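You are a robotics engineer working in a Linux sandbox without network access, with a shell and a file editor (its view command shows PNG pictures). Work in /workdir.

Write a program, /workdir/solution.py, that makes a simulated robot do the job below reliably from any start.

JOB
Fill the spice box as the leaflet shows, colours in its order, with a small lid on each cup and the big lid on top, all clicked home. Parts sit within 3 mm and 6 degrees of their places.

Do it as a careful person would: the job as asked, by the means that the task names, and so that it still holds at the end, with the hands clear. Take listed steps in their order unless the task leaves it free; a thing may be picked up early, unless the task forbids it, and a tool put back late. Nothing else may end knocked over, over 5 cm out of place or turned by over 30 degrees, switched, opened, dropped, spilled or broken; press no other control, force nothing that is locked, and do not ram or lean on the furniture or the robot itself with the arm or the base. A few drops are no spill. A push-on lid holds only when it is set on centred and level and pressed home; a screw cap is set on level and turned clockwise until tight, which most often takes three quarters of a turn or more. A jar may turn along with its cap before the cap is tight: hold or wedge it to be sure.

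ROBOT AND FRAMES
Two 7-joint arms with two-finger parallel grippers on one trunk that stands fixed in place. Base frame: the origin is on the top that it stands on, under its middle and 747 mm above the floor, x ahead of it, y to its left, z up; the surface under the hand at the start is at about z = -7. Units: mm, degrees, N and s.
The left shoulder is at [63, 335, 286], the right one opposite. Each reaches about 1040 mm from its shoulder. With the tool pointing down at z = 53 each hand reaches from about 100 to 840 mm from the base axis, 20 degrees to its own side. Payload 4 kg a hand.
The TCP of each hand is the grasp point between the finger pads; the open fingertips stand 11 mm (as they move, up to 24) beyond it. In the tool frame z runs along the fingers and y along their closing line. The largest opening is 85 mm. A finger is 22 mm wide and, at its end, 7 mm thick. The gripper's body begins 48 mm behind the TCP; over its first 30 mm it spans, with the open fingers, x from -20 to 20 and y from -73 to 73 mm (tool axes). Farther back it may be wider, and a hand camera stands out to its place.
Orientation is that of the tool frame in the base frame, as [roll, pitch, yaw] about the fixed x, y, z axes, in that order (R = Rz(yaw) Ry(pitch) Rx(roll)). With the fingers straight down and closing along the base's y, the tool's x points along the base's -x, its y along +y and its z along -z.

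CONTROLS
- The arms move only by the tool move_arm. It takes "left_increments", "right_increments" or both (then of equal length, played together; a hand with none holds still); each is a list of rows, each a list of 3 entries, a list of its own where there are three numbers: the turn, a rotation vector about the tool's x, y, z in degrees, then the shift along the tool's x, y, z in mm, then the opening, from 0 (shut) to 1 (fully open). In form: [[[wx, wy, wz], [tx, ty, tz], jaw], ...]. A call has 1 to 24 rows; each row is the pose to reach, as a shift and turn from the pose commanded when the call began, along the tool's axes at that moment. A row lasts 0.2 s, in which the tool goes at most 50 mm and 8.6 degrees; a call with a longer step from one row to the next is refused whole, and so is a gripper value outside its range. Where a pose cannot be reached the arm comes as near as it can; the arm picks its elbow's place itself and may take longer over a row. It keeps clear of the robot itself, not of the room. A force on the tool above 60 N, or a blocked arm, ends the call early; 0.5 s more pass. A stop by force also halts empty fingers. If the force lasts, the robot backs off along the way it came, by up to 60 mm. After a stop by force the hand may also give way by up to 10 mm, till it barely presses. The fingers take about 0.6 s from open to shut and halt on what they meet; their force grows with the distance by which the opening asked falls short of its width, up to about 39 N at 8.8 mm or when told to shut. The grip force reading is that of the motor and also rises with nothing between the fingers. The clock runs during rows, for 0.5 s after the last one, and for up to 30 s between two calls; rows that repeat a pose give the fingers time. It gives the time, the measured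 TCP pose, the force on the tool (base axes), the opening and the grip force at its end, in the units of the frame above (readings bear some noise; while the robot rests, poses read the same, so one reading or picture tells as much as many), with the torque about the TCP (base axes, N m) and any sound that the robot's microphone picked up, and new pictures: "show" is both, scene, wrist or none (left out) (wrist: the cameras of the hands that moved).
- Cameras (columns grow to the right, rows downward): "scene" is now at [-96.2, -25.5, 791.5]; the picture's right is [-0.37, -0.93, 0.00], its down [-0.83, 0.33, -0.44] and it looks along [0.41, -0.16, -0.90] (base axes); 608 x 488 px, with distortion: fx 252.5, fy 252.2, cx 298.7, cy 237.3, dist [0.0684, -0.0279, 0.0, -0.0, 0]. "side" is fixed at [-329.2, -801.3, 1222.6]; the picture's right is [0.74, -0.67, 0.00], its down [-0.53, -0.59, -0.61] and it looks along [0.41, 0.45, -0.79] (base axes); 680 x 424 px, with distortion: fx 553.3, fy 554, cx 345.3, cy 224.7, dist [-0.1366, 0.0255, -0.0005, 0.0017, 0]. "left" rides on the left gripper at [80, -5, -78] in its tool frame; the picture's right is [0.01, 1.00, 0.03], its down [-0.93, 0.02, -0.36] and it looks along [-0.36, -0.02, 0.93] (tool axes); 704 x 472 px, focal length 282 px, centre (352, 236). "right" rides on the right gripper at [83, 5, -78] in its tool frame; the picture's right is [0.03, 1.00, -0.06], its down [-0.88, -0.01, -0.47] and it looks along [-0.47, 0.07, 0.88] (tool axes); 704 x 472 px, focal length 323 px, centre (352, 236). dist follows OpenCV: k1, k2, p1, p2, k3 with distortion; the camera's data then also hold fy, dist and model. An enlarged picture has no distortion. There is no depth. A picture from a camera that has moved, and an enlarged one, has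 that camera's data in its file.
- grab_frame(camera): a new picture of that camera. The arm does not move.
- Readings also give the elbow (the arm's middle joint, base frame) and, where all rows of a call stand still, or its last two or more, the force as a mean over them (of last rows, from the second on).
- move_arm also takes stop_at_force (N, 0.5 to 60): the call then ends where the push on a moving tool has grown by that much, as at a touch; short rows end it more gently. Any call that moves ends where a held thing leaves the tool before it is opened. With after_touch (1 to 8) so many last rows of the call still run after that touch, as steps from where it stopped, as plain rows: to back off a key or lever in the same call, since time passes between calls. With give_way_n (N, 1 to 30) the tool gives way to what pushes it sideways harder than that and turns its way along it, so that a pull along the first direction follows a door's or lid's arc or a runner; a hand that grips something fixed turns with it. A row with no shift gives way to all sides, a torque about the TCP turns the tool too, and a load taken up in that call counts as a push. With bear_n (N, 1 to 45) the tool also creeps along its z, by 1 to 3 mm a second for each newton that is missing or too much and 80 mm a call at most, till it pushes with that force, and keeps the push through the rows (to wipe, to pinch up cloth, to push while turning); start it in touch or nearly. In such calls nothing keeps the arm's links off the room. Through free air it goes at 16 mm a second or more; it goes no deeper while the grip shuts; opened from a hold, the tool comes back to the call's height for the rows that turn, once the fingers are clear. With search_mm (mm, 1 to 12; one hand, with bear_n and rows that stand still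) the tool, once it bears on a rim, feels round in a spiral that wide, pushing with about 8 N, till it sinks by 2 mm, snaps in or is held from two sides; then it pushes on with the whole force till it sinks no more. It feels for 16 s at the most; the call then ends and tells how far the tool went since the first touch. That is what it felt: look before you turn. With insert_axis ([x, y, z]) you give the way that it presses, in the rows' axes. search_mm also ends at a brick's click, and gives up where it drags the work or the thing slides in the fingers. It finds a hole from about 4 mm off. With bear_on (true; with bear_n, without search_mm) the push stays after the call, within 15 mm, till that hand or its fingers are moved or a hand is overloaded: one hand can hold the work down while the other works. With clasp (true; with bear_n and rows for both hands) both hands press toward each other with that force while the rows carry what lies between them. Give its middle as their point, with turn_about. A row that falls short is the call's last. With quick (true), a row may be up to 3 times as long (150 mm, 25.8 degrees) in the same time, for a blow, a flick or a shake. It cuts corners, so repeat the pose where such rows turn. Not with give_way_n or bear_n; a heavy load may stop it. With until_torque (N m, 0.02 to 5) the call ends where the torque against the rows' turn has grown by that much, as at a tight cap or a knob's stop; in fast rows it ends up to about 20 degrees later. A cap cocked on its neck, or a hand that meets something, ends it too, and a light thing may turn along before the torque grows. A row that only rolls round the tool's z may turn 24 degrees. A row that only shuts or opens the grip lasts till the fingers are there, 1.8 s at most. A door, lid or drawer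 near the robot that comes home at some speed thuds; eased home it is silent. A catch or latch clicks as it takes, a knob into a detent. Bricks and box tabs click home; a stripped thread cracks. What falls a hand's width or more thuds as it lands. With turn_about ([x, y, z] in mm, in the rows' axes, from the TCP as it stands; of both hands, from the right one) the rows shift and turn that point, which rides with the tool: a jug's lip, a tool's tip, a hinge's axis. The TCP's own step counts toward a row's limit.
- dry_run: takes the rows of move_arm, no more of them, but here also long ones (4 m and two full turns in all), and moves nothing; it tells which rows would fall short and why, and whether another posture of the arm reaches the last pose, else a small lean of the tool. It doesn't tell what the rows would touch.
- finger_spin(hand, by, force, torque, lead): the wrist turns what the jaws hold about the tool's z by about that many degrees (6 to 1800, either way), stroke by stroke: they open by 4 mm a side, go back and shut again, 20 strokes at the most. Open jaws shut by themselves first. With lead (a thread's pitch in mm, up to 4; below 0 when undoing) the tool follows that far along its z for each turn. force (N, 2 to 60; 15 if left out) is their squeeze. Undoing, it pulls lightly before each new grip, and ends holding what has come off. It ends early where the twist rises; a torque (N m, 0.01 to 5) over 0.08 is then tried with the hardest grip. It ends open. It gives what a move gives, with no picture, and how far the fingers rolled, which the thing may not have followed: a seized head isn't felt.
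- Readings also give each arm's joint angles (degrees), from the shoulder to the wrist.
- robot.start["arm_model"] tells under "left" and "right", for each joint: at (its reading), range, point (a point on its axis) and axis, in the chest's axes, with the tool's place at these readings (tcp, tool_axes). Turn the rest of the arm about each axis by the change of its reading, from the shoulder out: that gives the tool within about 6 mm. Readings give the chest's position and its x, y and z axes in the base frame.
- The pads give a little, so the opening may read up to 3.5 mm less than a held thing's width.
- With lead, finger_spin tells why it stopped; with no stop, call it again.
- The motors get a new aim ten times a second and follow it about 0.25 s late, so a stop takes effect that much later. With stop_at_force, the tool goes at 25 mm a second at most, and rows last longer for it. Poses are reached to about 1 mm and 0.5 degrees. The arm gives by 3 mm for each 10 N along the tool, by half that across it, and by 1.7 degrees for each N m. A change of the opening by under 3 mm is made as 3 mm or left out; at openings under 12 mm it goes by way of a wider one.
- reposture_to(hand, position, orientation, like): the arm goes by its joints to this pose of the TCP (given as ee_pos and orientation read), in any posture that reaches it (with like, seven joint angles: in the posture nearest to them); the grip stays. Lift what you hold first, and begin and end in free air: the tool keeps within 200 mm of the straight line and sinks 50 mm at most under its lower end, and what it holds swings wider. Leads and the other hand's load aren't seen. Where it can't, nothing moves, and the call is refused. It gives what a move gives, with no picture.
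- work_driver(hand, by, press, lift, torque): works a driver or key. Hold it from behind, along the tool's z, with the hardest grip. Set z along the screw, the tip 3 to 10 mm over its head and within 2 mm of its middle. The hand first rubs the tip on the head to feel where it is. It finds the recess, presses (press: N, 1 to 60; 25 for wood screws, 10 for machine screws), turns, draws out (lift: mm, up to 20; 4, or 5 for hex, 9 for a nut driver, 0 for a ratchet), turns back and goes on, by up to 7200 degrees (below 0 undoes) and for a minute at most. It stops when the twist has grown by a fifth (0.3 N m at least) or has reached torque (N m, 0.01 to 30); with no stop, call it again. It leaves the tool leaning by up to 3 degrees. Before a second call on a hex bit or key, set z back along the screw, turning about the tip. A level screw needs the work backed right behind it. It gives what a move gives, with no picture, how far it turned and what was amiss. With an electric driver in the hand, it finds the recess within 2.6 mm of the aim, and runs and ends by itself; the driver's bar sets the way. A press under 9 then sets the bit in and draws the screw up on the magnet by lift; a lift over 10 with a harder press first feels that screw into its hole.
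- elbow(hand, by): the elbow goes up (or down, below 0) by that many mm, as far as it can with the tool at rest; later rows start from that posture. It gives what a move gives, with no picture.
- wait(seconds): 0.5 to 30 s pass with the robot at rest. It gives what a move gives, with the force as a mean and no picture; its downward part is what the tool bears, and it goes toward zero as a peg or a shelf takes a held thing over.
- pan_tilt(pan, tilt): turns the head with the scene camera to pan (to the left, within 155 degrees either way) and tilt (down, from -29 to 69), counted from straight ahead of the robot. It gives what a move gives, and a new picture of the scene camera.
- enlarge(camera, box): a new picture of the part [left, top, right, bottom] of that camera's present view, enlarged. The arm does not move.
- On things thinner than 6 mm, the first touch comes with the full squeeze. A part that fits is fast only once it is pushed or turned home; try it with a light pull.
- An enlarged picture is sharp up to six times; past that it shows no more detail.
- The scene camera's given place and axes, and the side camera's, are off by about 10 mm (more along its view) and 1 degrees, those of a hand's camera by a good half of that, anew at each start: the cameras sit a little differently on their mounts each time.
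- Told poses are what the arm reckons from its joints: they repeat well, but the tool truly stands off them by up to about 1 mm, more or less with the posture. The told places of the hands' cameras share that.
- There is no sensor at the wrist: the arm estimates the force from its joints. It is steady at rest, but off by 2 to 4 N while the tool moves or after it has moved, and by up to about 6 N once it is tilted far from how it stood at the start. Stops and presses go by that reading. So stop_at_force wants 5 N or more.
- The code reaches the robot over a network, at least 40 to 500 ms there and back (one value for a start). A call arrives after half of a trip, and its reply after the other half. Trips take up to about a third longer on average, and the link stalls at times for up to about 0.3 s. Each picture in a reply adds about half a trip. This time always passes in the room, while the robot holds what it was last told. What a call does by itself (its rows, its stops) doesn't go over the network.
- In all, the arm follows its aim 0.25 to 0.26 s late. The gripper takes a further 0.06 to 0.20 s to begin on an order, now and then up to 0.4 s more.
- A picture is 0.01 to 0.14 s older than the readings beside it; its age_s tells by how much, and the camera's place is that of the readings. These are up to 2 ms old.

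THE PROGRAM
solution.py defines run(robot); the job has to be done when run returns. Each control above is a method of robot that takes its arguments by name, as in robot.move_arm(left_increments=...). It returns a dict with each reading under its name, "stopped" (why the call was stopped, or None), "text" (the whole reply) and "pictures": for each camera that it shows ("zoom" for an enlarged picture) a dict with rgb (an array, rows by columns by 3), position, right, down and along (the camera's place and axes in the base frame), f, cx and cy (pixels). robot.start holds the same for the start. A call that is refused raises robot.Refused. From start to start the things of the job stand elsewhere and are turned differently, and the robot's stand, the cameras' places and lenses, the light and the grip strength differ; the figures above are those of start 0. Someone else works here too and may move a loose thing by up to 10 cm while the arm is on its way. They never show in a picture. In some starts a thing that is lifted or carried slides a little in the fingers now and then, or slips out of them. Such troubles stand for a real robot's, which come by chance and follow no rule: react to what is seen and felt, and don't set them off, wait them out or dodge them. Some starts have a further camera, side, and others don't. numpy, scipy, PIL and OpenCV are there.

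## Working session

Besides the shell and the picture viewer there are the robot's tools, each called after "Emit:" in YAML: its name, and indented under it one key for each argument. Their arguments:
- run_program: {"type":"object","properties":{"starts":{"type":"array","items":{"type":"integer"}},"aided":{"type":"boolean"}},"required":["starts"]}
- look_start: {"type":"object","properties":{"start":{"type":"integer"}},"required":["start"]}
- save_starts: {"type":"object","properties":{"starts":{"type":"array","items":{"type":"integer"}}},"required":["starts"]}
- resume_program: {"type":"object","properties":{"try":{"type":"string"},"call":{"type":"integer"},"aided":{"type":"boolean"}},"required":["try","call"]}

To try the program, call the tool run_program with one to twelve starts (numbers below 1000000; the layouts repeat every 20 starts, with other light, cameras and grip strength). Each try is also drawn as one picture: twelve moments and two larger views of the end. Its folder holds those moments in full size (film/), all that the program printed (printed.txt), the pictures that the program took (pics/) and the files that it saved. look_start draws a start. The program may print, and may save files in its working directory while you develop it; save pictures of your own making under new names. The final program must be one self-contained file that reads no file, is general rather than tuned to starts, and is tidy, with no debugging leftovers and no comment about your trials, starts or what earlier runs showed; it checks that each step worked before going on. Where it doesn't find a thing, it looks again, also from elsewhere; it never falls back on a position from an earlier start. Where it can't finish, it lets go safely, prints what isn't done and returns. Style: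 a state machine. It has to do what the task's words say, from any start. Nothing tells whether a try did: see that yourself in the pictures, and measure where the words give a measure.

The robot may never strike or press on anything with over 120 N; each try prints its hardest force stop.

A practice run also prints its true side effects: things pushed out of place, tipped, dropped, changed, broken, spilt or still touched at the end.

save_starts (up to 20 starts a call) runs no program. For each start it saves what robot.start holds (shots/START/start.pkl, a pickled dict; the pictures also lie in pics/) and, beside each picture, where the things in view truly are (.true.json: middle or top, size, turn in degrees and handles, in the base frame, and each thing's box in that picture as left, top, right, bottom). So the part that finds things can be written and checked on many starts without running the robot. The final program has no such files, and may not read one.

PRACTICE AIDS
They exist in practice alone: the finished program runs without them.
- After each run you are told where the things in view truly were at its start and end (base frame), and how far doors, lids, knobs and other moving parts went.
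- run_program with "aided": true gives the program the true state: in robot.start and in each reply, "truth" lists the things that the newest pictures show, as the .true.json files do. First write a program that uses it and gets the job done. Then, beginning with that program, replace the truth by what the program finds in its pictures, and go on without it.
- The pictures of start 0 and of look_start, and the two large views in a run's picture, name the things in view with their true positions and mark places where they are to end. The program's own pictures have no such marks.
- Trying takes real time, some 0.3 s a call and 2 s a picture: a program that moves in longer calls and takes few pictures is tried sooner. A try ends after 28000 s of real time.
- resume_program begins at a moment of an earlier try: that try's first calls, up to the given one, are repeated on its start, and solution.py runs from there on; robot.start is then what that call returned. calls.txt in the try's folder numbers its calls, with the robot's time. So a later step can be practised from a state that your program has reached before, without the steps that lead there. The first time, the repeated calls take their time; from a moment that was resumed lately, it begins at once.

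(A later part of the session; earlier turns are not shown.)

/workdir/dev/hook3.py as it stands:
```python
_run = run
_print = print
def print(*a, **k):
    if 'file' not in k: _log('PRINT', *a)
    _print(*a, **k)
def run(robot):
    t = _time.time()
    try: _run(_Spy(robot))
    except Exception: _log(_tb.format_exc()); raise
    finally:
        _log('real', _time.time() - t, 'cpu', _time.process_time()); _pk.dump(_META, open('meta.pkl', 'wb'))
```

```bash
cd /workdir && cat src/f_world.py src/g_survey.py
```

```text
# ------------------------------------------------------ the table and ways

LEANS = {0: 0.0, -10: 1.0, 10: 1.2, -17: 2.2, 17: 2.6, -23: 4.0, -28: 7.0}  # lean: its cost
HOVER = 50.0


def colour_code(colours):
    """Hue, saturation and brightness of white-balanced colours, as points to compare."""
    red, green, blue = (np.asarray(colours) + 0.08).T
    total = red + green + blue
    return np.column_stack([3 * (red - green) / total, 1.5 * (green - blue) / total, 0.35 * np.log(total)])


def match_colours(wanted, offered):
    """For each wanted colour, the index of the offered one that belongs to it."""
    a, b = colour_code(wanted), colour_code(offered)
    if len(a) == len(b) == 7:
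        a, b = ((x - x.mean(axis=0)) / x.std(axis=0) for x in (a, b))
    return linear_sum_assignment(((a[:, None] - b[None]) ** 2).sum(axis=2))[1]


class Table:
    """What is known of the things on the table, and the free ways among them."""

    def __init__(self, arms):
        self.arms = arms
        self.height, self.scale = -5.0, 1.0
        self.sheet = None
        self.box = None
        self.loose = []
        self.packed = {}
        self.places = []
        self.ring_turn = 0.0

    def of_kind(self, *kinds):
        return [part for part in self.loose if part.kind in kinds]

    def foot(self, part):
        return part.mark - UP * self.scale * part.kind.edge.height

    def seat(self, vessel):
        """Where the foot of a cup's or the box's lid is when it is home."""
        return vessel.mark - UP * self.scale * (COVER_PLUG if vessel.kind is BOX else LID_PLUG)

    def in_box(self, point):
        return gap(point, self.box.mark) < self.scale * BOX_RADIUS

    def place_of(self, step):
        """The point of the box's floor where the cup of a step belongs."""
        place = self.places[step]
        offset = RING_RADIUS * heading(self.ring_turn + 60.0 * (place - 1)) if place else np.zeros(3)
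        return self.foot(self.box) + self.scale * (offset + UP * BOX_FLOOR)

    def pinch_height(self, kind, lean):
        """Height of the pinch point over a part's foot with the fingertips just clear of its face."""
        lean = np.radians(abs(lean))
        tip = fingertip(2 * self.scale * kind.knob_radius) - PINCH
        return self.scale * (kind.height - kind.knob_height) + 1.5 + tip * np.cos(lean) + 11 * np.sin(lean)

    def posts(self, arm, skip):
        """Obstacles as upright cylinders (x, y, radius, top)."""
        posts = [(0, 0, 60, 900), (50, 0, 45, 130)]
        posts += [(*a.shoulder[:2], 50, 340) if a is arm else (*a.shoulder[:2], 72, 760) for a in self.arms]
        posts += [(*part.mark[:2], self.scale * part.kind.radius, self.foot(part)[2] + self.scale * part.kind.height)
                  for part in self.loose + list(self.packed.values()) if part not in skip]
        if self.box and self.box not in skip:
            posts += [(x, y, 1, z) for x, y, z in circle_points(self.box.mark, self.scale * BOX_RADIUS, 36)[:, 0]]
        return np.array(posts, float)

    def clearance(self, arm, pose, skip=(), wide=False):
        """Room between all else and the hand, with the big lid if wide. The pads may come near skipped parts."""
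        centres = pose.point[..., None, :] + (HAND[:, :3] - [0, 0, PINCH]) @ np.swapaxes(arm.axes(pose), -1, -2)
        groups = [(centres[..., :4, :], HAND[:4, 3], skip), (centres[..., 4:, :], HAND[4:, 3], ())]
        if wide:
            rim = circle_points(np.zeros(3), self.scale * BOX_RADIUS, 16)[:, 0]
            groups.append((pose.point[..., None, :] + rim, 0.0, skip))
        along, rise = unit(self.sheet[2] - self.sheet[3]), unit(self.sheet[0] - self.sheet[3])
        front, width = np.cross(along, rise), np.linalg.norm(self.sheet[2] - self.sheet[3])
        rooms = []
        for points, radii, skipped in groups:
            posts = self.posts(arm, skipped)
            beside = np.maximum(gap(points[..., None, :], posts) - posts[:, 2], 0)
            to_posts = np.hypot(beside, np.maximum(points[..., 2:] - posts[:, 3], 0)).min(axis=-1)
            local = points - self.sheet[3]
            off_sheet = [local @ front, abs(local @ along - width / 2) - width / 2, points[..., 2] - self.sheet[0, 2]]
            to_sheet = np.linalg.norm(np.maximum(off_sheet, 0), axis=0)
            to_wall = (points - self.sheet[0]) @ np.cross(along, UP)
            rooms.append((np.minimum.reduce([to_posts, to_sheet, to_wall]) - radii).min(axis=-1))
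        return np.minimum.reduce(rooms)

    def stances(self, arm, lean, kind, foot):
        """Ways to hold a part whose foot is at a point, cheapest first.

        Each is (cost, pose at the part, pose to hover in and look from).
        """
        skip = [part for part in self.loose + list(self.packed.values()) if gap(part.mark, foot) < 20]
        boxed = self.in_box(foot)
        if boxed and kind is not LID:
            skip += [self.box, *self.packed.values()]
        wide = boxed and kind is COVER
        point = foot + UP * self.pinch_height(kind, lean)
        rise = UP * max(HOVER, self.box.mark[2] + 16 - foot[2] if boxed else 0)
        twists = np.arange(-TWIST_LIMIT, TWIST_LIMIT + 1, 15.0)
        yaws = twists + bearing(point - arm.shoulder)
        back = heading(yaws) * (70.0 if wide else 2.0 * max(lean, 0))
        points = point + np.array([0 * back, rise + 0 * back, rise - back])
        poses = Pose(points, wrap(yaws - bearing(points - arm.shoulder)), lean)
        stretch, room = arm.stretch(poses), self.clearance(arm, poses, skip, wide).min(axis=0)
        fits = (stretch.min(axis=0) > WRIST_REACH[0]) & (stretch.max(axis=0) < WRIST_REACH[1]) & (room > 5)
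        cost = ((twists / 110) ** 4 + 0.3 * (twists / 90) ** 2 + (np.maximum(25 - room, 0) / 10) ** 2
                + (np.maximum(275 - stretch[0], 0) / 22) ** 2 + (np.maximum(stretch[0] - 620, 0) / 55) ** 2)
        return [(cost[i], Pose(point, twists[i], lean), Pose(points[2, i], poses.twist[2, i], lean))
                for i in np.argsort(cost) if fits[i]]

    def ways(self, arm, goal, height):
        """Ways to a pose, up to a height, across and down again; those with room to spare first."""
        start, share = arm.pose, np.linspace(0, 1, 40)
        wide = bool(arm.load and arm.load.kind is COVER)
        found = []
        for extra, pull in product((0, 50), (0, 50, -50, 110, -110)):
            points = start.point + share[:, None] * (goal.point - start.point)
            points[:, 0] -= pull * np.sin(np.pi * share)
            points[:, 2] = np.maximum(points[:, 2], height + extra)
            across = Pose(points, start.twist + share * (goal.twist - start.twist),
                          start.lean + share * (goal.lean - start.lean))
            for _ in range(30):
                stretch = arm.stretch(across)
                shift = np.clip(np.clip(stretch, *WRIST_REACH) - stretch, -15, 15)
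                points += shift[:, None] * heading(bearing(points - arm.shoulder))
            room = self.clearance(arm, across, wide=wide).min()
            knots = np.column_stack([points, across.twist, across.lean])
            knots = np.vstack([[*start.point, start.twist, start.lean], knots, [*goal.point, goal.twist, goal.lean]])
            if room > 3:
                found.append((max(22 - room, 0) + 0.03 * (abs(pull) + extra), knots))
        return [knots for _, knots in sorted(found, key=lambda way: way[0])[:5]]

    def travel(self, arm, goal):
        """Take the hand, and what it holds, over all things on the table to a pose, if there is a way."""
        hanging = self.pinch_height(arm.load.kind, arm.pose.lean) if arm.load else 15.0
        for knots in self.ways(arm, goal, self.height + self.scale * BOX_HEIGHT + 16 + hanging):
            poses = paced(arm, knots, 26.0 if arm.load else 42.0)
            if arm.can_follow(poses):
                arm.follow(poses)
                arm.raise_elbow()
                return True
        return False


def paced(arm, knots, stride):
    """Poses one row apart along knots (x, y, z, twist, lean), easing in and out."""
    steps = np.diff(knots, axis=0)
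    turns = np.hypot(steps[:, 3] + wrap(np.diff(bearing(knots[:, :3] - arm.shoulder))), steps[:, 4])
    rows = np.maximum(np.linalg.norm(steps[:, :3] * [1, 1, 1.5], axis=1) / stride, turns / 7.8)
    clock = np.concatenate([[0], np.cumsum(rows + 1e-6)])
    speeds = np.concatenate([[0.3, 0.65], np.ones(max(int(np.ceil(clock[-1] - 1.9)), 0)), [0.65, 0.3]])
    times = np.cumsum(speeds) / speeds.sum() * clock[-1]
    values = np.column_stack([np.interp(times, clock, column) for column in knots.T])
    return [Pose(v[:3], v[3], v[4]) for v in values]


# ------------------------------------------------------------------ survey

# Poses round the shoulder: radius, angle, height, twist, lean.
PARK = (320, 55, 240)
OVERVIEWS = ((310, 25, 225, 0, 12), (350, -10, 240, 0, 10), (310, -62, 215, 0, 5))
CROSS_VIEWS = ((290, -15, 150, -85, 12), (300, 15, 160, 60, 5))
FAR_VIEWS = ((300, 70, 230, 0, 5), (470, 25, 220, 0, 12), (260, 20, 200, 0, -15), (260, -30, 200, 0, -15),
             (270, -85, 230, 0, -5), (400, -40, 200, 45, 10), (450, -45, 180, -45, 10), (330, 0, 160, -30, 15))
PLACE_TOLERANCE = 2.0
FLAT = 0.035


def spice_colour(part, scale):
    """Colour of a cup's filling, relative to its steel rim, from the steepest views."""
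    rim = part.mark + UP * scale * (CUP_HEIGHT - part.kind.edge.height)
    views = sorted((c.view for c in part.sightings), key=lambda view: unit(rim - view.place)[2])
    colours = []
    for view in views[:3]:
        middle = view.along_ray(rim - UP * 4, rim[2])
        radii = [2, 5, 8, 11, 13] if part.kind is CUP else [14, 16, 18]
        points = circle_points(middle, scale * np.array(radii), 24)
        filling = view.sample(view.rgb, points)[view.sees(points)]
        steel = view.sample(view.rgb, circle_points(rim, scale * CUP_RADIUS - np.linspace(0, 1.5, 5))).reshape(-1, 3)
        steel = steel[np.argsort(steel.min(axis=1))[-40:]].mean(axis=0)
        if len(filling):
            colours.append(np.median(filling, axis=0) / steel)
    return np.median(colours, axis=0)


def locate(view, part, scale):
    """Correct a part's place from a close view of it; tell by how much."""
    circles = find_edges(view, part.mark, 10, part.kind.edge, scale, 0.07, 2, 0.25)
    circles = [c for c in circles if c.contrast > 0.15 and c.support > 0.35 * c.visible]
    if not circles:
        raise Setback(f"the {part.kind.name} is not where it was")
    before, part.mark = part.mark, circles[0].centre
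    return gap(before, part.mark)


class Survey:
    """Finds the leaflet and the parts, and calibrates the cameras on them."""

    def __init__(self, robot, table):
        self.robot, self.table = robot, table
        self.head = Camera("scene", 10.0, 1.2)
        self.wide = None
        self.leaflet = None
        self.colours = None
        self.views = []

    def turn_head(self, pan, tilt):
        self.wide = View(self.robot.pan_tilt(pan=pan, tilt=tilt)["pictures"]["scene"], self.head)

    def head_view(self, points):
        reply = self.robot.enlarge(camera="scene", box=self.wide.frame(np.array(points, float)))
        return View(reply["pictures"]["zoom"], self.head)

    def head_views(self):
        return [self.head_view([[110, -90 * side, 0], [110, 520 * side, 0], [560, 0, 60]]) for side in (1, -1)]

    def read_leaflet(self):
        """Learn the colour and the place in the box that go with each step."""
        for pan, tilt in ((0, 58), (-12, 54), (12, 54), (0, 62)):
            self.turn_head(pan, tilt)
            corners, match = spot_sheet(self.head_view([[400, 440, 0], [400, -500, 0], [780, 0, 270]]))
            if match < 0.45:
                continue
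            middle = corners.mean(axis=0)
            try:
                self.leaflet = Leaflet(self.head_view(middle + 1.15 * (corners - middle)), corners)
            except cv2.error:
                continue
            if self.leaflet.match > 0.45:
                self.colours = self.leaflet.step_colours()
                self.table.places = match_colours(self.colours, self.leaflet.place_colours()).tolist()
                self.table.sheet = self.leaflet.corners(self.table.height)
                return
        raise Setback("the leaflet was not found")

    def park(self, arm):
        """Take an arm out to its own side, clear of the work and of the other arm."""
        if not (arm.parked or self.table.travel(arm, arm.around(*PARK))):
            raise Setback(f"no free way for the {arm.side} arm")
        arm.parked = True

    def get_to(self, arm, pose):
        """Go to a pose to look from, if there is room and a way."""
        roomy = self.table.clearance(arm, pose) > 25 and WRIST_REACH[0] < arm.stretch(pose) < WRIST_REACH[1]
        return roomy and self.table.travel(arm, pose)

    def tour(self, arm, poses):
        """Views from those of the poses that the arm can get to."""
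        views = []
        arm.opening = FULL_OPENING
        for pose in (arm.around(*pose) for pose in poses):
            if self.get_to(arm, pose):
                views.append(arm.look())
        self.park(arm)
        return views

    def candidates(self, kind, views, spread, within):
        """Possible parts of a kind on the table, the best attested first."""
        table, circles = self.table, []
        z = table.height + table.scale * kind.edge.height + (0 if kind is BOX else 3)
        toward_robot = np.cross(unit(table.sheet[2] - table.sheet[3]), UP)
        for view in views:
            aim = view.along_ray(view.place + view.axes[:, 2], z)
            middle = np.array([290, np.clip(aim[1], -350, 350), z])
            for circle in sightings(view, kind, middle, 340, table.scale, spread):
                on_sheet = cv2.pointPolygonTest(view.project(table.sheet).astype(np.float32),
                                                view.project(circle.centre).tolist(), False) > 0
                if not on_sheet or (circle.centre - table.sheet[3]) @ toward_robot > 10:
                    circles.append(circle)
        return gather(kind, circles, within)

    def trace(self, part, views):
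        """Collect a part's sightings afresh, from where it is believed to be."""
        kind, scale = part.kind, self.table.scale
        circles = (fit_edge(view, part.mark, kind.edge, scale) for view in views)
        found = [c for c in circles if c and c.support > 0.5 and looks_like(kind, c, scale)
                 and abs(c.radius - scale * kind.edge.radius) < 1.5]
        part.sightings = found or part.sightings

    def look_from_all_sides(self):
        """Views of the box and the trays, varied enough to calibrate the cameras."""
        table = self.table
        views = self.head_views()
        boxes = self.candidates(BOX, views + [self.head_view([[110, 250, 0], [560, -300, 60]])], 0.13, 25)
        table.box = boxes[0] if boxes else None
        middle = table.box.mark if boxes else table.sheet[2:].mean(axis=0) - [180, 0, 0]
        for arm in table.arms:
            radius, angle = gap(middle, arm.shoulder), arm.outward * bearing(middle - arm.shoulder)
            round_box = ((radius, angle, 210, 0, 15), (radius - 20, angle, 155, 100, 0),
                         (radius - 60, angle, 135, -45, -15), (radius - 20, angle, 155, -100, 0))
            views += self.tour(arm, OVERVIEWS + round_box + CROSS_VIEWS)
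        return views

    def calibrate(self, views):
        """Fit the cameras' mounts, the kit's scale and the table's height."""
        table = self.table
        parts = [part for kind, count in ((BOX, 1), (COVER, 1), (CUP, 7))
                 for part in self.candidates(kind, views, 0.14, 22)[:count]]
        if not parts or parts[0].kind is not BOX:
            raise Setback("the box was not found")
        table.box = parts[0]
        for stage in range(3):
            adjust(parts, [self.head] + [arm.camera for arm in table.arms])
            for view in views:
                view.remount()
            table.scale = np.median([c.radius_at(table.box.mark) for c in table.box.sightings]) / BOX_RADIUS
            table.height = table.foot(table.box)[2]
            table.sheet = self.sheet_corners()
            if stage == 0:
                parts += self.candidates(LID, views, 0.12, 10)[:7]
            for part in parts:
                self.trace(part, views)
        table.ring_turn = bearing(table.sheet[3] - table.sheet[2]) - 90

    def sheet_corners(self):
        self.leaflet.view.remount()
        return self.leaflet.corners(self.table.height)

    def settle(self, part, views):
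        """Place a part where its lines of sight meet, on the table or on a tray."""
        table = self.table
        usual = table.height + table.scale * part.kind.edge.height + (0 if part.kind is BOX else 0.7 * TRAY_FLOOR)
        for _ in range(2):
            part.mark = least_squares(
                lambda mark: np.append([ray_miss(c, mark) / 0.4 for c in part.sightings], (mark[2] - usual) / 3),
                part.mark, loss="soft_l1").x
            self.trace(part, views)

    def look_again(self, poses):
        """Fresh views from the head and from both hands."""
        for arm in self.table.arms:
            self.park(arm)
        return self.head_views() + [view for arm in self.table.arms for view in self.tour(arm, poses)]

    def find_box(self, views):
        """Learn where the box stands now; tell how far it has moved."""
        boxes = self.candidates(BOX, views, 0.05, 10)
        if not boxes:
            raise Setback("the box was not found")
        self.settle(boxes[0], views)
        box = self.table.box
        before, box.mark = box.mark, at_height(boxes[0].mark, box.mark[2])
        return gap(before, box.mark)

    def look_into_box(self, arm):
        """A view of the box from straight above."""
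        table = self.table
        arm.opening = FULL_OPENING
        outward = bearing(table.box.mark - arm.shoulder)
        for lean, twist in product((10, -10), (np.clip(arm.pose.twist, -90, 90), 0, 60, -60, 120, -120)):
            point = table.box.mark + UP * 105 - (30 + lean) * heading(outward + twist)
            pose = Pose(point, outward + twist - bearing(point - arm.shoulder), lean)
            if self.get_to(arm, pose):
                return arm.look_closely(circle_points(table.box.mark, table.scale * BOX_RADIUS + 12))
        raise Setback("no view into the box")

    def review_box(self, view, turned=False):
        """Measure the packed cups against the box. Those off their places count as loose again."""
        table = self.table
        locate(view, table.box, table.scale)
        middle = table.foot(table.box) + UP * table.scale * (BOX_FLOOR + CUP_HEIGHT)
        rims = [c.centre for c in find_edges(view, middle, 68, CUP.edge, table.scale, 0.03, 12, 0.4)]

        def nearest(step):
            return min(rims + [np.full(3, 1e4)], key=lambda rim: gap(rim, table.place_of(step)))

        def misfit(turn):
            table.ring_turn = turn
            return sum(min(gap(nearest(step), table.place_of(step)), 10.0) ** 2 for step in table.packed)

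        if turned:
            table.ring_turn = min(table.ring_turn + np.array(sorted(np.arange(-180, 180, 0.5), key=abs)),
                                  key=lambda turn: round(misfit(turn), 3))
        missing = []
        for step, jar in list(table.packed.items()):
            off = gap(nearest(step), table.place_of(step))
            if off > 20:
                missing.append(table.packed.pop(step))
                continue
            jar.mark = at_height(nearest(step), middle[2] + table.scale * (JAR.edge.height - CUP_HEIGHT))
            if off > PLACE_TOLERANCE:
                table.loose.append(table.packed.pop(step))
        return not missing

    def take_stock(self, views):
        """List the loose parts that the views show; tell whether none is missing."""
        table = self.table
        self.views = views
        offered = [part for kind in (COVER, JAR, CUP, LID)
                   for part in self.candidates(kind, views, 0.12 if kind in (LID, JAR) else 0.06, 10)]
        for part in offered:
            self.settle(part, views)
        found = []
        for part in sorted(offered, key=lambda p: 1.5 - 2 * len(p.sightings) if p.kind is JAR else -len(p.sightings)):
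            others = found + list(table.packed.values())
            apart = all(gap(part.mark, other.mark) > 0.9 * table.scale * (part.kind.radius + other.kind.radius)
                        for other in others)
            own = [c for c in part.sightings if all(np.linalg.norm(ray_miss(c, other.mark)) > 4 for other in others)]
            if apart and own and -4 < table.foot(part)[2] - table.height < 10:
                found.append(part)
        steps = [step for step in range(7) if step not in table.packed]
        cups = [part for part in found if part.kind in (CUP, JAR)][:len(steps)]
        self.name_cups(cups, steps)
        open_cups = len(steps) - sum(cup.kind is JAR for cup in cups)
        lids = [part for part in found if part.kind is LID][:open_cups]
        table.loose = cups + lids + [part for part in found if part.kind is COVER][:1]
        return len(table.loose) == len(steps) + open_cups + 1

    def name_cups(self, cups, steps):
        """Give each cup its step: the one it had if it stands where it stood, else by its colour."""
        for known in self.table.of_kind(CUP, JAR):
            for cup in cups:
                if gap(cup.mark, known.mark) < 12 and known.step in steps:
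                    cup.step = known.step
        steps = [step for step in steps if step not in [cup.step for cup in cups]]
        cups = [cup for cup in cups if cup.step is None]
        if cups:
            matches = match_colours([spice_colour(cup, self.table.scale) for cup in cups], self.colours[steps])
            for cup, index in zip(cups, matches):
                cup.step = steps[index]

    def free_spots(self, near, radius):
        """Flat places with room for a part of that radius, nearest first."""
        table, spots = self.table, []
        posts = table.posts(None, ())
        for x, y in product(range(140, 461, 20), range(-460, 461, 20)):
            spot = np.array([x, y, table.height + TRAY_FLOOR])
            if (gap(spot, posts) - posts[:, 2]).min() > radius + 18 and not table.in_box(spot):
                steepest = sorted(self.views, key=lambda view: unit(spot - view.place)[2])[:5]
                looks = [roughness(view, spot, radius + 8) for view in steepest]
                looks = [rough for rough, seen in looks if seen > 0.99]
                if looks and np.median(looks) < FLAT:
                    spots.append(spot)
        return sorted(spots, key=lambda spot: gap(spot, near))
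```

```bash
cd /workdir && cat src/d_parts.py; cat dev/build.sh dev/ctx.sh dev/lg.sh; head -c 3000 runs/011_start18/log.txt
```

```text
# ------------------------------------------------------------------- parts

@dataclass(frozen=True)
class Edge:
    """A circle round a part's axis that shows in pictures; sign and band are those of fit_circle."""
    radius: float
    height: float
    sign: int = 1
    band: float = 0.0


@dataclass(frozen=True)
class Kind:
    """A kind of part. The centre of its first edge, its mark, tells where a part is."""
    name: str
    radius: float
    height: float
    edges: tuple
    knob_radius: float = 0.0
    knob_height: float = 0.0

    @property
    def edge(self):
        return self.edges[0]


JAR_HEIGHT = CUP_HEIGHT + LID_HEIGHT - LID_PLUG
BOX = Kind("box", BOX_RADIUS, BOX_HEIGHT, (Edge(BOX_RADIUS, BOX_HEIGHT, band=BOX_RIM),))
CUP = Kind("cup", LID_RADIUS, CUP_HEIGHT, (Edge(CUP_RADIUS, CUP_HEIGHT, band=CUP_RIM),))
LID = Kind("small lid", LID_RADIUS, LID_HEIGHT, (Edge(KNOB_FACE, LID_HEIGHT - 0.5), Edge(LID_RADIUS, LID_EDGE)),
           KNOB_RADIUS, KNOB_HEIGHT)
JAR = Kind("closed cup", LID_RADIUS, JAR_HEIGHT, (Edge(KNOB_FACE, JAR_HEIGHT - 0.5), CUP.edge),
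           KNOB_RADIUS, KNOB_HEIGHT)
COVER = Kind("big lid", BOX_RADIUS, COVER_HEIGHT, (Edge(COVER_WINDOW, COVER_FACE, sign=-1),),
             COVER_KNOB_RADIUS, COVER_KNOB_HEIGHT)


@dataclass(eq=False)
class Part:
    kind: Kind
    mark: np.ndarray
    sightings: list = field(default_factory=list)
    step: int = None


def fit_edge(view, centre, edge, scale):
    return fit_circle(view, centre, scale * edge.radius, edge.sign, scale * edge.band)


def find_edges(view, middle, reach, edge, scale, spread, count, least):
    return find_circles(view, middle, reach, scale * edge.radius, spread, edge.sign, scale * edge.band, count, least)


def looks_like(kind, circle, scale):
    """Whether a circle of the right size is really the mark of such a part."""
    view = circle.view
    if circle.support < 0.7 * circle.visible or circle.contrast < 0.3:
        return False
    if kind is BOX:
        window = fit_edge(view, circle.centre, COVER.edge, circle.radius / BOX_RADIUS)
        return not (window and looks_like(COVER, window, scale))
    if kind is COVER:
        knob = circle.centre + UP * scale * (COVER_HEIGHT - COVER_FACE)
        dark = np.percentile(view.sample(view.white, circle_points(knob, [4, 8, 12, 14], 12)), 25)
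        return dark < 0.5 * np.median(view.sample(view.white, circle_points(circle.centre, circle.radius * 1.1)))
    if kind in (LID, JAR):
        below = kind.edges[1]
        rim = fit_edge(view, circle.centre + UP * scale * (below.height - kind.edge.height), below, scale)
        return bool(rim and rim.support > 0.5 * rim.visible and gap(rim.centre, circle.centre) < 3)
    return True


def sightings(view, kind, middle, reach, scale, spread):
    """Marks of parts of a kind that a view shows near a point, at that point's height."""
    circles = find_edges(view, middle, reach, kind.edge, scale, spread, 3 if kind in (BOX, COVER) else 24, 0.45)
    return [c for c in circles if looks_like(kind, c, scale)]


def sag_in_fingers(view, kind, mark, scale):
    """How far a held part hangs below where it is believed to be, and how well it shows there."""
    sags, sways = (grid.ravel() for grid in np.meshgrid(np.arange(-4, 13, 0.25), np.arange(-1, 1.1, 0.25)))
    marks = mark - sags[:, None] * UP + sways[:, None] * view.tool[:, 1]
    reach = max(0.4, view.pixel_size(mark))
    smooth = cv2.GaussianBlur(view.white, (0, 0), 0.7 * reach / view.pixel_size(mark))
    spokes, match = heading(np.arange(0.0, 360.0, 4.0)), 0.0
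    for edge in kind.edges:
        points = marks[:, None] + scale * (UP * (edge.height - kind.edge.height) + edge.radius * spokes)
        step = edge_step(view, smooth, points, spokes, reach, edge.sign, scale * edge.band)
        seen = view.sees(points)
        match += (seen * step / (abs(step) + 15.0)).sum(axis=1) / (seen.sum(axis=1) + 3) / len(kind.edges)
    return sags[match.argmax()], match.max()


def roughness(view, spot, radius):
    """Strength of the sharpest edges on the surface round a spot, and the share of it that is seen."""
    span = np.arange(-radius - 6, radius + 6)
    grid = spot + np.stack([*np.meshgrid(span, span), np.zeros((len(span),) * 2)], -1)
    within = gap(grid, spot) < radius
    seen = within & (cv2.erode(view.sees(grid).astype(np.uint8), np.ones((11, 11))) > 0)
    if not seen.any():
        return 0.0, 0.0
    flat = np.log(cv2.GaussianBlur(view.sample(view.rgb, grid), (0, 0), 1.5) + 20.0)
    slope = np.hypot(*np.gradient(flat, axis=(0, 1))).max(axis=2)
    return np.percentile(slope[seen], 99), seen.sum() / within.sum()


def gather(kind, circles, within):
    """Group sightings that agree in place into parts, the best attested first."""
    parts, circles = [], list(circles)
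    while circles:
        groups = [[c for c in circles if gap(c.centre, seed.centre) < within] for seed in circles]
        group = max(groups, key=lambda g: sum(c.support * c.contrast for c in g))
        parts.append(Part(kind, np.median([c.centre for c in group], axis=0), group))
        circles = [c for c in circles if gap(c.centre, parts[-1].mark) > 1.6 * within]
    return parts


def ray_miss(circle, point):
    """How far the line of sight to a circle's centre passes from a point, in the camera's x and y."""
    view = circle.view
    offset = (point - view.place) @ view.axes
    return (offset - circle.ray * (offset @ circle.ray))[:2]


def adjust(parts, cameras):
    """Fit the cameras' mounts and the parts' places to all sightings together."""
    seen = [(i, cameras.index(c.view.camera), c) for i, part in enumerate(parts) for c in part.sightings]
    part_of, camera_of = (np.array([s[k] for s in seen]) for k in (0, 1))
    places = np.array([c.view.told_place for _, _, c in seen])
    axes = np.array([c.view.told_axes for _, _, c in seen])
    rays = np.array([c.ray for _, _, c in seen])
    noise = np.array([np.hypot(0.2, 0.15 * c.view.pixel_size(c.centre)) / c.support ** 2 for _, _, c in seen])
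    doubt = np.array([camera.doubt for camera in cameras])
    first = np.array([part.mark for part in parts])

    def misses(values):
        mounts, marks = values[:doubt.size].reshape(-1, 6), values[doubt.size:].reshape(-1, 3)
        offsets = np.einsum("ni,nij->nj", marks[part_of] - places, axes) - mounts[camera_of, :3]
        sights = Rotation.from_rotvec(mounts[camera_of, 3:], degrees=True).apply(rays)
        return np.concatenate([(np.cross(offsets, sights) / noise[:, None]).ravel(),
                               (mounts / doubt).ravel(), (marks - first).ravel() / 30.0])

    values = np.concatenate([np.ravel([camera.mount for camera in cameras]), first.ravel()])
    for loss in ("soft_l1", "cauchy"):
        values = least_squares(misses, values, loss=loss, f_scale=2.0, max_nfev=60).x
    for camera, mount in zip(cameras, values[:doubt.size].reshape(-1, 6)):
        camera.mount = mount
    for part, mark in zip(parts, values[doubt.size:].reshape(-1, 3)):
        part.mark = mark


#!/bin/bash
cd /workdir
if [ "$1" = final ]; then cat src/*.py > solution.py; else cat src/*.py dev/hook.py dev/hook2.py dev/hook3.py > solution.py; fi
python3 -m py_compile solution.py && wc -l solution.py
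#!/bin/bash
# context before each setback
grep -B${2:-8} -A${3:-0} "PRINT Setback" $1/log.txt | sed 's/J \[[^]]*\]//; s/stopped in row//; s/(left hand)://; s/(right hand)://; s/  */ /g' | cut -c1-${4:-200}
#!/bin/bash
# log lines of a run between two call numbers
awk -v a=$2 -v b=$3 '{n=substr($1,2)+0} n>=a && n<=b' $1/log.txt | sed 's/J \[[^]]*\]//; s/stopped in row//; s/(left hand)://; s/(right hand)://; s/\.0\([],]\)/\1/g; s/  */ /g; s/hand out of reach.*/OOR/' | cut -c1-${4:-170}
[0] STATE clear_view
[1]       . move l 20 4.8 [378.5, 307.4, 292.4] F [0.0, 1.0, 0.1] w 85.2 J [0, 3, -3, 106, 0, 70, 78] 
[2]       . move l 20 9.8 [245.2, 592.0, 258.8] F [-0.2, 0.1, 0.7] w 85.2 J [-28, 4, 28, 111, -2, 64, 3] 
[3]       . move r 20 12.5 [351.1, -461.0, 305.1] F [-1.0, -0.3, -0.2] w 85.2 J [109, -65, 49, 105, 50, 117, 175] right hand out of reach, approached as far as the arm can: row 9 (row 9: joint 6, 7 at its end (1 is at the shoulder); short by 14.0 mm and 6.0 degree
[3] PRINT clear_view: the right arm fell short of its way
[3] STATE recover
[4]       . move r 2 13.7 [351.2, -460.7, 305.4] F [-1.0, -0.3, -0.2] w 85.2 J [109, -65, 49, 105, 50, 117, 175] 
[4] STATE clear_view
[5]       . move l 8 16.2 [243.2, 591.8, 257.9] F [0.2, 0.1, -0.4] w 85.2 J [-28, 4, 29, 111, -2, 64, 3] 
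[6]       . move r 14 17.5 [350.1, -458.8, 311.4] F [-0.2, 0.1, -0.2] w 85.2 J [109, -64, 48, 105, 50, 117, 175] right hand out of reach, approached as far as the arm can: row 2 (row 2: joint 6, 7 at its end (1 is at the shoulder); short by 9.0 mm and 3.0 degrees
[6] PRINT clear_view: the right arm fell short of its way
[6] STATE recover
[7]       . move r 2 18.7 [350.1, -458.8, 311.3] F [-0.1, 0.0, -0.2] w 85.2 J [109, -64, 48, 105, 50, 117, 175] 
[7] STATE clear_view
[8]       . move l 8 21.1 [243.9, 591.7, 257.9] F [-0.6, -0.3, 0.1] w 85.2 J [-28, 5, 29, 111, -2, 64, 3] 
[9]       . move r 14 22.5 [350.9, -457.0, 316.7] F [-0.5, 0.1, -0.7] w 85.2 J [109, -63, 48, 104, 49, 117, 175] right hand out of reach, approached as far as the arm can: row 2 (row 2: joint 6, 7 at its end (1 is at the shoulder); short by 12.0 mm and 5.0 degree
[9] PRINT clear_view: the right arm fell short of its way
[9] STATE recover
[10]       . move r 2 23.7 [350.8, -457.1, 316.6] F [-0.5, 0.1, -0.7] w 85.2 J [109, -63, 48, 104, 49, 117, 175] 
[10] STATE clear_view
[11]       . move l 8 26.1 [243.4, 592.7, 257.7] F [-0.3, 1.6, 1.4] w 85.2 J [-28, 4, 29, 111, -2, 64, 3] 
[12]       . move r 13 27.2 [350.8, -457.1, 316.7] F [-0.5, 0.1, -0.7] w 85.2 J [109, -63, 48, 104, 49, 117, 175] right hand out of reach, approached as far as the arm can: row 1 (row 1: joint 6, 7 at its end (1 is at the shoulder); short by 4.0 mm and 1.0 degrees
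[12] PRINT clear_view: the right arm fell short of its way
[12] STATE recover
[13]       . move r 2 28.5 [350.8, -457.1, 316.6] F [-0.6, 0.1, -0.7] w 85.2 J [109, -63, 48, 104, 49, 117, 175] 
[13] STATE clear_view
[14]       . move l 8 30.9 [243.9, 591.6, 258.1] F [-0.6, 0.6, -0.3] w 85.2 J [-28, 4, 29, 111, -2, 64, 3] 
[15]       . move r 13 31.9 [350.8, -457.0, 315.6] F [-0.6, 0.3, -0.9] w 85.2 J [109, -63, 48, 104, 49, 117, 175] right hand out of reach, approached as far as the arm can: row 1 (row 1: joint 6, 7 at its end (1 is at the shoulder); short by 4.0 mm and 1.0 degrees
[15] PRINT clear_view: the right arm fell short of its way
[15] STATE recover
[16]       . move r 2 33.1 [350.8, -457.0, 315.6] F [-0.6, 0.3, -0.9] w 85.2 J [109, -63, 48, 
```

```bash
cd /workdir && cat src/b_view.py src/c_leaflet.py; cat dev/hook*.py
```

```text
# ---------------------------------------------------------------- pictures

def fingertip(width):
    """How far the fingertips stand beyond the TCP at an opening."""
    return 24.0 - 13.0 * (width / 85.0) ** 2.3


class Camera:
    """A camera, and the shift and turn by which it sits off its told place."""

    def __init__(self, name, shift, turn):
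        self.name = name
        self.mount = np.zeros(6)
        self.doubt = np.array([shift, shift, 2 * shift, turn, turn, turn])


class View:
    """A picture with its camera. A hand's picture also knows the tool's pose."""

    def __init__(self, picture, camera, arm=None):
        self.rgb = np.asarray(picture["rgb"], np.float32)
        self.white = self.rgb.min(axis=2)
        self.told_place = np.array(picture["position"], float)
        self.told_axes = np.column_stack([picture[k] for k in ("right", "down", "along")])
        self.f = float(picture["f"])
        self.middle = np.array([picture["cx"], picture["cy"]], float)
        self.size = np.array(self.white.shape[::-1])
        self.free = np.ones(self.white.shape, np.float32)
        self.camera = camera
        self.remount()
        if arm:
            self.tcp, self.tool = arm.tcp, arm.tool
            self.hide_fingers(arm.width)

    def remount(self):
        """Correct the told camera by what is known of its mount."""
        mount = self.camera.mount
        self.place = self.told_place + self.told_axes @ mount[:3]
        self.axes = self.told_axes @ Rotation.from_rotvec(mount[3:], degrees=True).as_matrix()

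    def hide_fingers(self, width):
        half, tip = width / 2, fingertip(width)
        pad = product((-11.5, 11.5), (half + 0.3, half + 11), (tip - 40, tip + 0.5))
        link = product((-20, 20), (half + 2, half + 32), (-55, tip - 38))
        for corners in (np.array(list(pad)), np.array(list(link))):
            for side in (1, -1):
                self.hide(self.tcp + (corners * [1, side, 1]) @ self.tool.T)

    def hide(self, points):
        """Leave out what lies behind the convex body with these corners."""
        pixels = self.project(points.reshape(-1, 3)).astype(np.int32)
        cv2.fillConvexPoly(self.free, cv2.convexHull(pixels), 0.0)

    def frame(self, points):
        """A box of the picture, in its proportions, around points in space."""
        pixels = self.project(points.reshape(-1, 3))
        low, high = pixels.min(axis=0), pixels.max(axis=0)
        half = self.size / 2 * np.clip(np.max((high - low) / self.size), 1 / 6, 0.98)
        middle = np.clip((low + high) / 2, half, self.size - half)
        return np.concatenate([middle - half, middle + half]).round().astype(int).tolist()

    def project(self, points):
        local = (points - self.place) @ self.axes
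        pixels = self.middle + self.f * local[..., :2] / np.maximum(local[..., 2:], 1.0)
        return np.clip(pixels, -2e4, 2e4)

    def sample(self, image, points):
        """Values of an image of this view at a grid of points in space."""
        pixels = self.project(points).astype(np.float32)
        return cv2.remap(image, pixels, None, cv2.INTER_LINEAR)

    def sees(self, points):
        return self.sample(self.free, points) > 0.99

    def pixel_size(self, point):
        return max((point - self.place) @ self.axes[:, 2], 20.0) / self.f

    def along_ray(self, point, z):
        """The point at height z that lies on the line of sight to a point."""
        ray = point - self.place
        return self.place + ray * (z - self.place[2]) / ray[2]


def circle_points(centre, radii, count=72):
    """Points on level circles: one row for each angle, one column for each radius."""
    spokes = heading(np.arange(count) * 360.0 / count)
    return centre + spokes[:, None] * np.atleast_1d(radii)[None, :, None]


@dataclass
class Circle:
    """A level circle as one view shows it; support is the share of it that has an edge."""
    view: View
    centre: np.ndarray
    radius: float
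    support: float
    visible: float
    contrast: float

    def __post_init__(self):
        self.ray = unit((self.centre - self.view.place) @ self.view.axes)
        self.angle = self.radius / np.linalg.norm(self.centre - self.view.place)

    def with_radius(self, radius):
        """Its centre, if its true radius is the given one."""
        return self.view.place + self.view.axes @ self.ray * radius / self.angle

    def radius_at(self, point):
        """Its radius, if its true centre is the given point."""
        return self.angle * np.linalg.norm(point - self.view.place)


def edge_step(view, image, points, spokes, reach, sign, band):
    """How much an image changes, within reach of points on circles, the way that their edge does."""
    def fall(at):
        return view.sample(image, at - spokes * reach) - view.sample(image, at + spokes * reach)
    return fall(points) - fall(points - spokes * band) if band else sign * fall(points)


def fit_circle(view, centre, radius, sign=1, band=0.0):
    """Refine a circle that is bright inside (sign 1) or outside (-1), or bounds a bright band that wide."""
    pixel = view.pixel_size(centre)
    smooth = cv2.GaussianBlur(view.white, (0, 0), 0.8)
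    spokes = circle_points(np.zeros(3), 1.0, 120)[:, 0]
    model = np.column_stack([spokes[:, :2], np.ones(len(spokes))])
    rows = np.arange(len(spokes))
    tolerance = max(0.7 * pixel, 0.22, 0.007 * radius)
    for span in (4 * tolerance, 3 * tolerance, 2.5 * tolerance):
        offsets = np.linspace(-span, span, 25)
        points = circle_points(centre, radius + offsets, len(spokes))
        slope = edge_step(view, smooth, points, spokes[:, None], max(0.7 * pixel, 0.25 * band), sign, band)
        peak = np.clip(slope.argmax(axis=1), 1, len(offsets) - 2)
        before, top, after = (slope[rows, peak + k] for k in (-1, 0, 1))
        fraction = 0.5 * (after - before) / np.maximum(2 * top - before - after, 1e-6)
        edge = offsets[peak] + np.clip(fraction, -1, 1) * (offsets[1] - offsets[0])
        visible = view.sees(points).all(axis=1)
        usable = visible & (top > 4) & (top >= before) & (top >= after)
        if usable.sum() < 20:
            return None
        weight = usable * 1.0
        for _ in range(8):
            change = np.linalg.lstsq(model * weight[:, None], edge * weight, rcond=None)[0]
            miss = edge - model @ change
            weight = usable / (1 + (miss / tolerance) ** 2)
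        centre, radius = centre + [change[0], change[1], 0], radius + change[2]
    levels = view.sample(view.white, circle_points(centre, radius + sign * offsets * 1.5, len(spokes)))[usable]
    bright, dark = levels[:, :13].max(axis=1), levels[:, -4:].mean(axis=1)
    contrast = np.median((bright - dark) / (bright + 30.0))
    return Circle(view, centre, radius, np.mean(usable & (abs(miss) < tolerance)), visible.mean(), contrast)


def find_circles(view, middle, reach, radius, spread, sign, band, count, least):
    """Level circles of about that radius within reach of a point, best first."""
    cell = max(radius / 50, min(radius / 9, 0.8 * view.pixel_size(middle)), reach / 450)
    span = np.arange(-reach - 1.3 * radius, reach + 1.3 * radius, cell)
    grid = middle + np.stack([*np.meshgrid(span, span), np.zeros((len(span),) * 2)], -1)
    blur = max(0.5 * cell / view.pixel_size(middle), 0.5)
    flat = view.sample(cv2.GaussianBlur(view.white, (0, 0), blur), grid)
    valid = cv2.erode(view.sees(grid).astype(np.float32), np.ones((5, 5)))
    gx, gy = (cv2.Sobel(flat, cv2.CV_32F, *order) / 8 for order in ((1, 0), (0, 1)))
    strength = np.hypot(gx, gy) + 1e-6
    weight = valid * strength / (strength + 4.0)
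    angles = np.radians(np.arange(0, 360, 10))
    facing = [cv2.dilate(weight * np.clip(-sign * (gx * c + gy * s) / strength * 8 - 7, 0, 1), np.ones((2, 2)))
              for c, s in zip(np.cos(angles).tolist(), np.sin(angles).tolist())]
    border = int(radius * (1 + spread) / cell) + 2
    inner = len(span) - 2 * border
    radii = np.arange(radius * (1 - spread), radius * (1 + spread), 0.8 * cell)
    scores = np.zeros((len(radii), inner, inner), np.float32)
    for score, r in zip(scores, radii / cell):
        for image, angle in zip(facing, angles):
            x, y = border + int(np.ceil(r * np.cos(angle))), border + int(np.ceil(r * np.sin(angle)))
            score += image[y:y + inner, x:x + inner]
    best = scores.max(axis=0) / len(angles)
    found = []
    for _ in range(count):
        y, x = np.unravel_index(best.argmax(), best.shape)
        if best[y, x] < 0.6 * least:
            break
        circle = fit_circle(view, grid[y + border, x + border], radii[scores[:, y, x].argmax()], sign, band)
        if circle and circle.support >= least and abs(circle.radius / radius - 1) < spread + 0.02:
            found.append(circle)
        cv2.circle(best, (int(x), int(y)), int(0.8 * radius / cell), 0.0, -1)
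    return sorted(found, key=lambda c: -c.support)


# ----------------------------------------------------------------- leaflet

# The printed layout, in thousandths of the sheet's width from its top left corner.
SHEET = np.array([1000.0, 707.0])
SHEET_CORNERS = SHEET * [[0, 0], [1, 0], [1, 1], [0, 1]]
PANEL_COLUMNS, PANEL_ROWS = (20, 260, 500, 740, 980), (71, 277, 484, 690)
TOP_VIEW, TOP_VIEW_RING = np.array([800.0, 601.0]), 52.0
SHEET_WIDTH, SHEET_LEAN = 420.0, 30.0


def panel_corner(number):
    """Top right corner of the panel of a numbered step."""
    row, column = divmod(number - 1, 4)
    return np.array([PANEL_COLUMNS[column + 1], PANEL_ROWS[row]])


def sheet_pattern():
    """How dark the sheet is printed, whatever the colours' order."""
    ink = np.zeros(SHEET[::-1].astype(int), np.float32)
    for number in range(1, 10):
        x, y = panel_corner(number).tolist()
        cv2.rectangle(ink, (x - 240, y), (x, y + 206), 0.3, 3)
        cv2.rectangle(ink, (x - 235, y + 4), (x - 218, y + 37), 0.55, -1)
        cv2.rectangle(ink, (x - (130 if 1 < number < 9 else 66), y + 3), (x - 3, y + 44), 0.12, -1)
        if number < 9:
            cv2.ellipse(ink, (x - 24, y + 22), (15, 19), 0, 0, 360, 0.5, -1)
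        drop, radius = (128, 66) if number in (3, 9) else (126, 70)
        cv2.ellipse(ink, (x - 120, y + drop), (radius - 1, radius + 2), 0, 0, 360, 0.25, -1)
    cv2.rectangle(ink, (260, 484), (620, 690), 0.3, 3)
    cv2.rectangle(ink, (620, 484), (980, 690), 0.3, 3)
    cv2.ellipse(ink, (440, 592), (86, 90), 0, 0, 360, 0.45, -1)
    cv2.circle(ink, tuple(TOP_VIEW.astype(int).tolist()), 82, 0.45, -1)
    cv2.rectangle(ink, (32, 14), (376, 57), 0.4, -1)
    cv2.rectangle(ink, (626, 490), (817, 510), 0.35, -1)
    return ink


def band_pass(image, fine, coarse):
    return cv2.GaussianBlur(image, (0, 0), fine) - cv2.GaussianBlur(image, (0, 0), coarse)


def ink_of(grey, width):
    """Darkness of marks up to that many pixels wide against what surrounds them."""
    paper = cv2.morphologyEx(grey, cv2.MORPH_CLOSE, np.ones((width, width), np.uint8))
    return (paper - grey) / (paper + 10.0)


def transformed(matrix, points):
    points = np.asarray(points, float)
    return cv2.perspectiveTransform(points.reshape(-1, 1, 2), matrix).reshape(points.shape)


def spot_sheet(view):
    """The sheet's four corners in space, roughly, and how well it matches there."""
    shrink = 8
    pattern = band_pass(sheet_pattern(), shrink, 60)[::shrink, ::shrink]
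    cell = shrink * SHEET_WIDTH / SHEET[0]
    across, height = np.meshgrid(np.arange(-620, 620, cell), np.arange(380, -80, -cell))
    grey = cv2.GaussianBlur(view.rgb.mean(axis=2), (0, 0), 0.8)
    best, corners = 0.0, None
    for yaw, distance in product(range(-24, 25, 3), range(390, 671, 35)):
        rise = heading(yaw) * np.sin(np.radians(SHEET_LEAN)) + UP * np.cos(np.radians(SHEET_LEAN))
        plane = [distance, 0, 0] + across[..., None] * heading(yaw - 90) + height[..., None] * rise
        ink = band_pass(ink_of(view.sample(grey, plane), 25), 0.8, 60 / shrink)
        _, score, _, (x, y) = cv2.minMaxLoc(cv2.matchTemplate(ink, pattern, cv2.TM_CCOEFF_NORMED))
        if score > best:
            best = score
            corners = plane[y, x] + SHEET_CORNERS * cell / shrink @ [heading(yaw - 90), -rise]
    return corners, best


class Leaflet:
    """The sheet as laid over one view, given its rough corners."""

    def __init__(self, view, corners):
        self.view = view
        self.to_picture = cv2.getPerspectiveTransform(
            SHEET_CORNERS.astype(np.float32), view.project(corners).astype(np.float32))
        pattern, grey = sheet_pattern(), view.rgb.mean(axis=2)
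        criteria = (cv2.TERM_CRITERIA_COUNT | cv2.TERM_CRITERIA_EPS, 40, 1e-5)
        for blur, shrink in ((14, 4), (7, 4), (3, 2)):
            flat = cv2.warpPerspective(grey, self.to_picture, pattern.shape[::-1],
                                       flags=cv2.INTER_LINEAR | cv2.WARP_INVERSE_MAP)
            images = [np.ascontiguousarray(band_pass(image, blur, 6 * blur)[::shrink, ::shrink])
                      for image in (pattern, ink_of(flat, 191))]
            self.match, warp = cv2.findTransformECC(
                *images, np.eye(3, dtype=np.float32), cv2.MOTION_HOMOGRAPHY, criteria, None, 1)
            grow = np.diag([shrink, shrink, 1.0])
            self.to_picture = self.to_picture @ grow @ warp @ np.linalg.inv(grow)

    def colour(self, spots, paper):
        """Median colour at spots of the sheet, relative to a bare place on it."""
        patch = np.array(list(product(range(-3, 4), repeat=2)))
        medians = []
        for points in (spots, paper + 4 * patch):
            pixels = transformed(self.to_picture, points)[None].astype(np.float32)
            medians.append(np.median(cv2.remap(self.view.rgb, pixels, None, cv2.INTER_LINEAR)[0], axis=0))
        return medians[0] / np.maximum(medians[1], 1.0)

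    def step_colours(self):
        """Colour of the cup of each of the steps 2 to 8."""
        disc = circle_points(np.zeros(3), [2, 4, 6], 12)[..., :2].reshape(-1, 2)
        return np.array([self.colour(panel_corner(n) + [-24, 17] + disc, panel_corner(n) + [-24, 70])
                         for n in range(2, 9)])

    def place_colours(self):
        """Colours seen from above: the middle, then the ring anticlockwise from the top."""
        disc = circle_points(np.zeros(3), [3, 7, 11, 15], 12)[..., :2].reshape(-1, 2)
        round_knob = circle_points(np.zeros(3), [17.5, 19], 24)[..., :2].reshape(-1, 2)
        places = [round_knob] + [disc + TOP_VIEW_RING * heading(-90.0 - 60 * k)[:2] for k in range(6)]
        return np.array([self.colour(TOP_VIEW + spots, TOP_VIEW + [125, 0]) for spots in places])

    def corners(self, table):
        """The corners in space, given that the lower edge rests on the table."""
        view = self.view
        lens = np.array([[view.f, 0, view.middle[0]], [0, view.f, view.middle[1]], [0, 0, 1]])
        rays = np.column_stack([SHEET_CORNERS, np.ones(4)]) @ (view.axes @ np.linalg.solve(lens, self.to_picture)).T
        return view.place + rays * (table - view.place[2]) / rays[2:, 2].mean()




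# ======================= development logging only =======================
import pickle as _pk, traceback as _tb, time as _time
np.set_printoptions(precision=2, suppress=True, linewidth=200)
_LOG = open('log.txt', 'w'); _N = [0]; _TR = {'t': []}; _META = []
def _log(*a): print(f'[{_N[0]}]', *a, file=_LOG, flush=True)
class _Spy:
    def __init__(s, r): s._r = r; s.start = r.start; s.Refused = r.Refused; s.last = r.start; _TR['t'] = r.start.get('truth', [])
    def __getattr__(s, n):
        f = getattr(s._r, n)
        def g(**k):
            r = f(**k); _N[0] += 1
            if n == 'dry_run':
                if 'fall short' in r['text']: _log('   DRY', r['text'][:260])
                return r
            if 'left_ee_pos' in r: s.last = r
            if r.get('pictures'):
                if 'truth' in r: _TR['t'] = r['truth']
                _META.append((_N[0], n, k.get('camera'), {c: dict(p, rgb=cv2.imencode('.png', p['rgb'])[1]) for c, p in r['pictures'].items()},
                              {a: b for a, b in s.last.items() if a not in ('pictures', 'truth', 'text')}, r.get('truth'), _TR.get('state')))
            ex = [x[:150] for x in r['text'].split('\n') if not x.startswith(('left_', 'right_', 'time_s', 'chest', 'head ')) and 'joints allow' not in x and 'its own' not in x]
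            if n in ('move_arm', 'elbow', 'reposture_to'):
                h = k.get('hand') or ('left' if 'left_increments' in k else 'right')
                _log('      .', n[:4], h[0], len(k.get(h + '_increments', [])), r['time_s'], r[h + '_ee_pos'], 'F', r[h + '_contact_force'], 'w', r[h + '_grip_width'], 'J', [int(x) for x in r[h + '_joint angles']], ' '.join(ex).replace('the force on the tool changed by as much as was asked', 'TOUCH').split('; the commanded')[0])
            return r
        return g
def _near(p, d=20):
    return [(t['name'][:9], t['centre'][:2], t['foot_top_z'], t['tilt']) for t in _TR['t'] if gap(t['centre'], p) < d]
def _wrap(cls, name, before=None, after=None):
    if not hasattr(cls, name): return
    f = getattr(cls, name)
    def g(self, *a, **k):
        c = before(self, *a, **k) if before else None
        r = f(self, *a, **k)
        if after: after(self, r, c, *a, **k)
        return r
    g.__name__ = name
    setattr(cls, name, g)
def _state(n):
    def b(s, *a, **k): _TR['state'] = n; _log('STATE', n)
    return b
_STATES = 'clear_view look_round recover choose pick close_cup pack relay close_box check_box search finish nudge put_aside check_cover'.split()
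for _n in _STATES: _wrap(Job, _n, _state(_n))
def _stock(s, r, c, *a, **k):
    t = s.table
    _log('scale', round(t.scale * 175, 2), 'table', round(t.height, 2), 'places', t.places, 'box', t.box.mark, 'mounts', [x.camera.mount for x in t.arms] + [s.head.mount], 'complete', r)
    for p in t.loose: _log('   part', p.kind.name, p.step, p.mark, len(p.sightings), _near(p.mark))
_wrap(Survey, 'take_stock', None, _stock)
_wrap(Job, 'choose', None, lambda s, r, c: _log('  plan', s.arm.side, s.lean, s.part.kind.name, s.part.mark, s.after_pick.__name__))
_wrap(Job, 'pinch_for', None, lambda s, r, c, f: _log('  aim tcp', r - PINCH * s.axes[:, 2], 'foot', f))
def _rev(s, r, c, *a, **k):
    t = s.table
    _log('  review', r, t.box.mark, 'turn %.1f' % t.ring_turn, 'off', {p.step: round(float(gap(p.mark, t.place_of(p.step))), 1) for p in c})
_wrap(Survey, 'review_box', lambda s, *a, **k: list(s.table.packed.values()), _rev)
_locate = locate
def locate(view, p, scale):
    was = p.mark.copy()
    cs = find_edges(view, p.mark, 10, p.kind.edge, scale, 0.07, 2, 0.1)
    try: return _locate(view, p, scale)
    finally: _log('  locate', p.kind.name, 'was', was, 'now', p.mark, *['r %.2f sup %.2f/%.2f con %.2f' % (c.radius / scale, c.support, c.visible, c.contrast) for c in cs[:1]], _near(p.mark)[:2])
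_sag = sag_in_fingers
def sag_in_fingers(view, kind, mark, scale):
    r = _sag(view, kind, mark, scale); _log('  inhand', kind.name, mark, _near(mark, 12)); _log('  sag %.2f match %.2f' % r, kind.name); return r
_mc = match_colours
def match_colours(a, b):
    r = _mc(a, b); _log('  colours', np.round(np.array(a, float), 3).tolist(), '|', np.round(np.array(b, float), 3).tolist(), '|', r.tolist()); return r
_run = run
_print = print
def print(*a, **k):
    if 'file' not in k: _log('PRINT', *a)
    _print(*a, **k)
def run(robot):
    t = _time.time()
    try: _run(_Spy(robot))
    except Exception: _log(_tb.format_exc()); raise
    finally:
        _log('real', _time.time() - t, 'cpu', _time.process_time()); _pk.dump(_META, open('meta.pkl', 'wb'))
```

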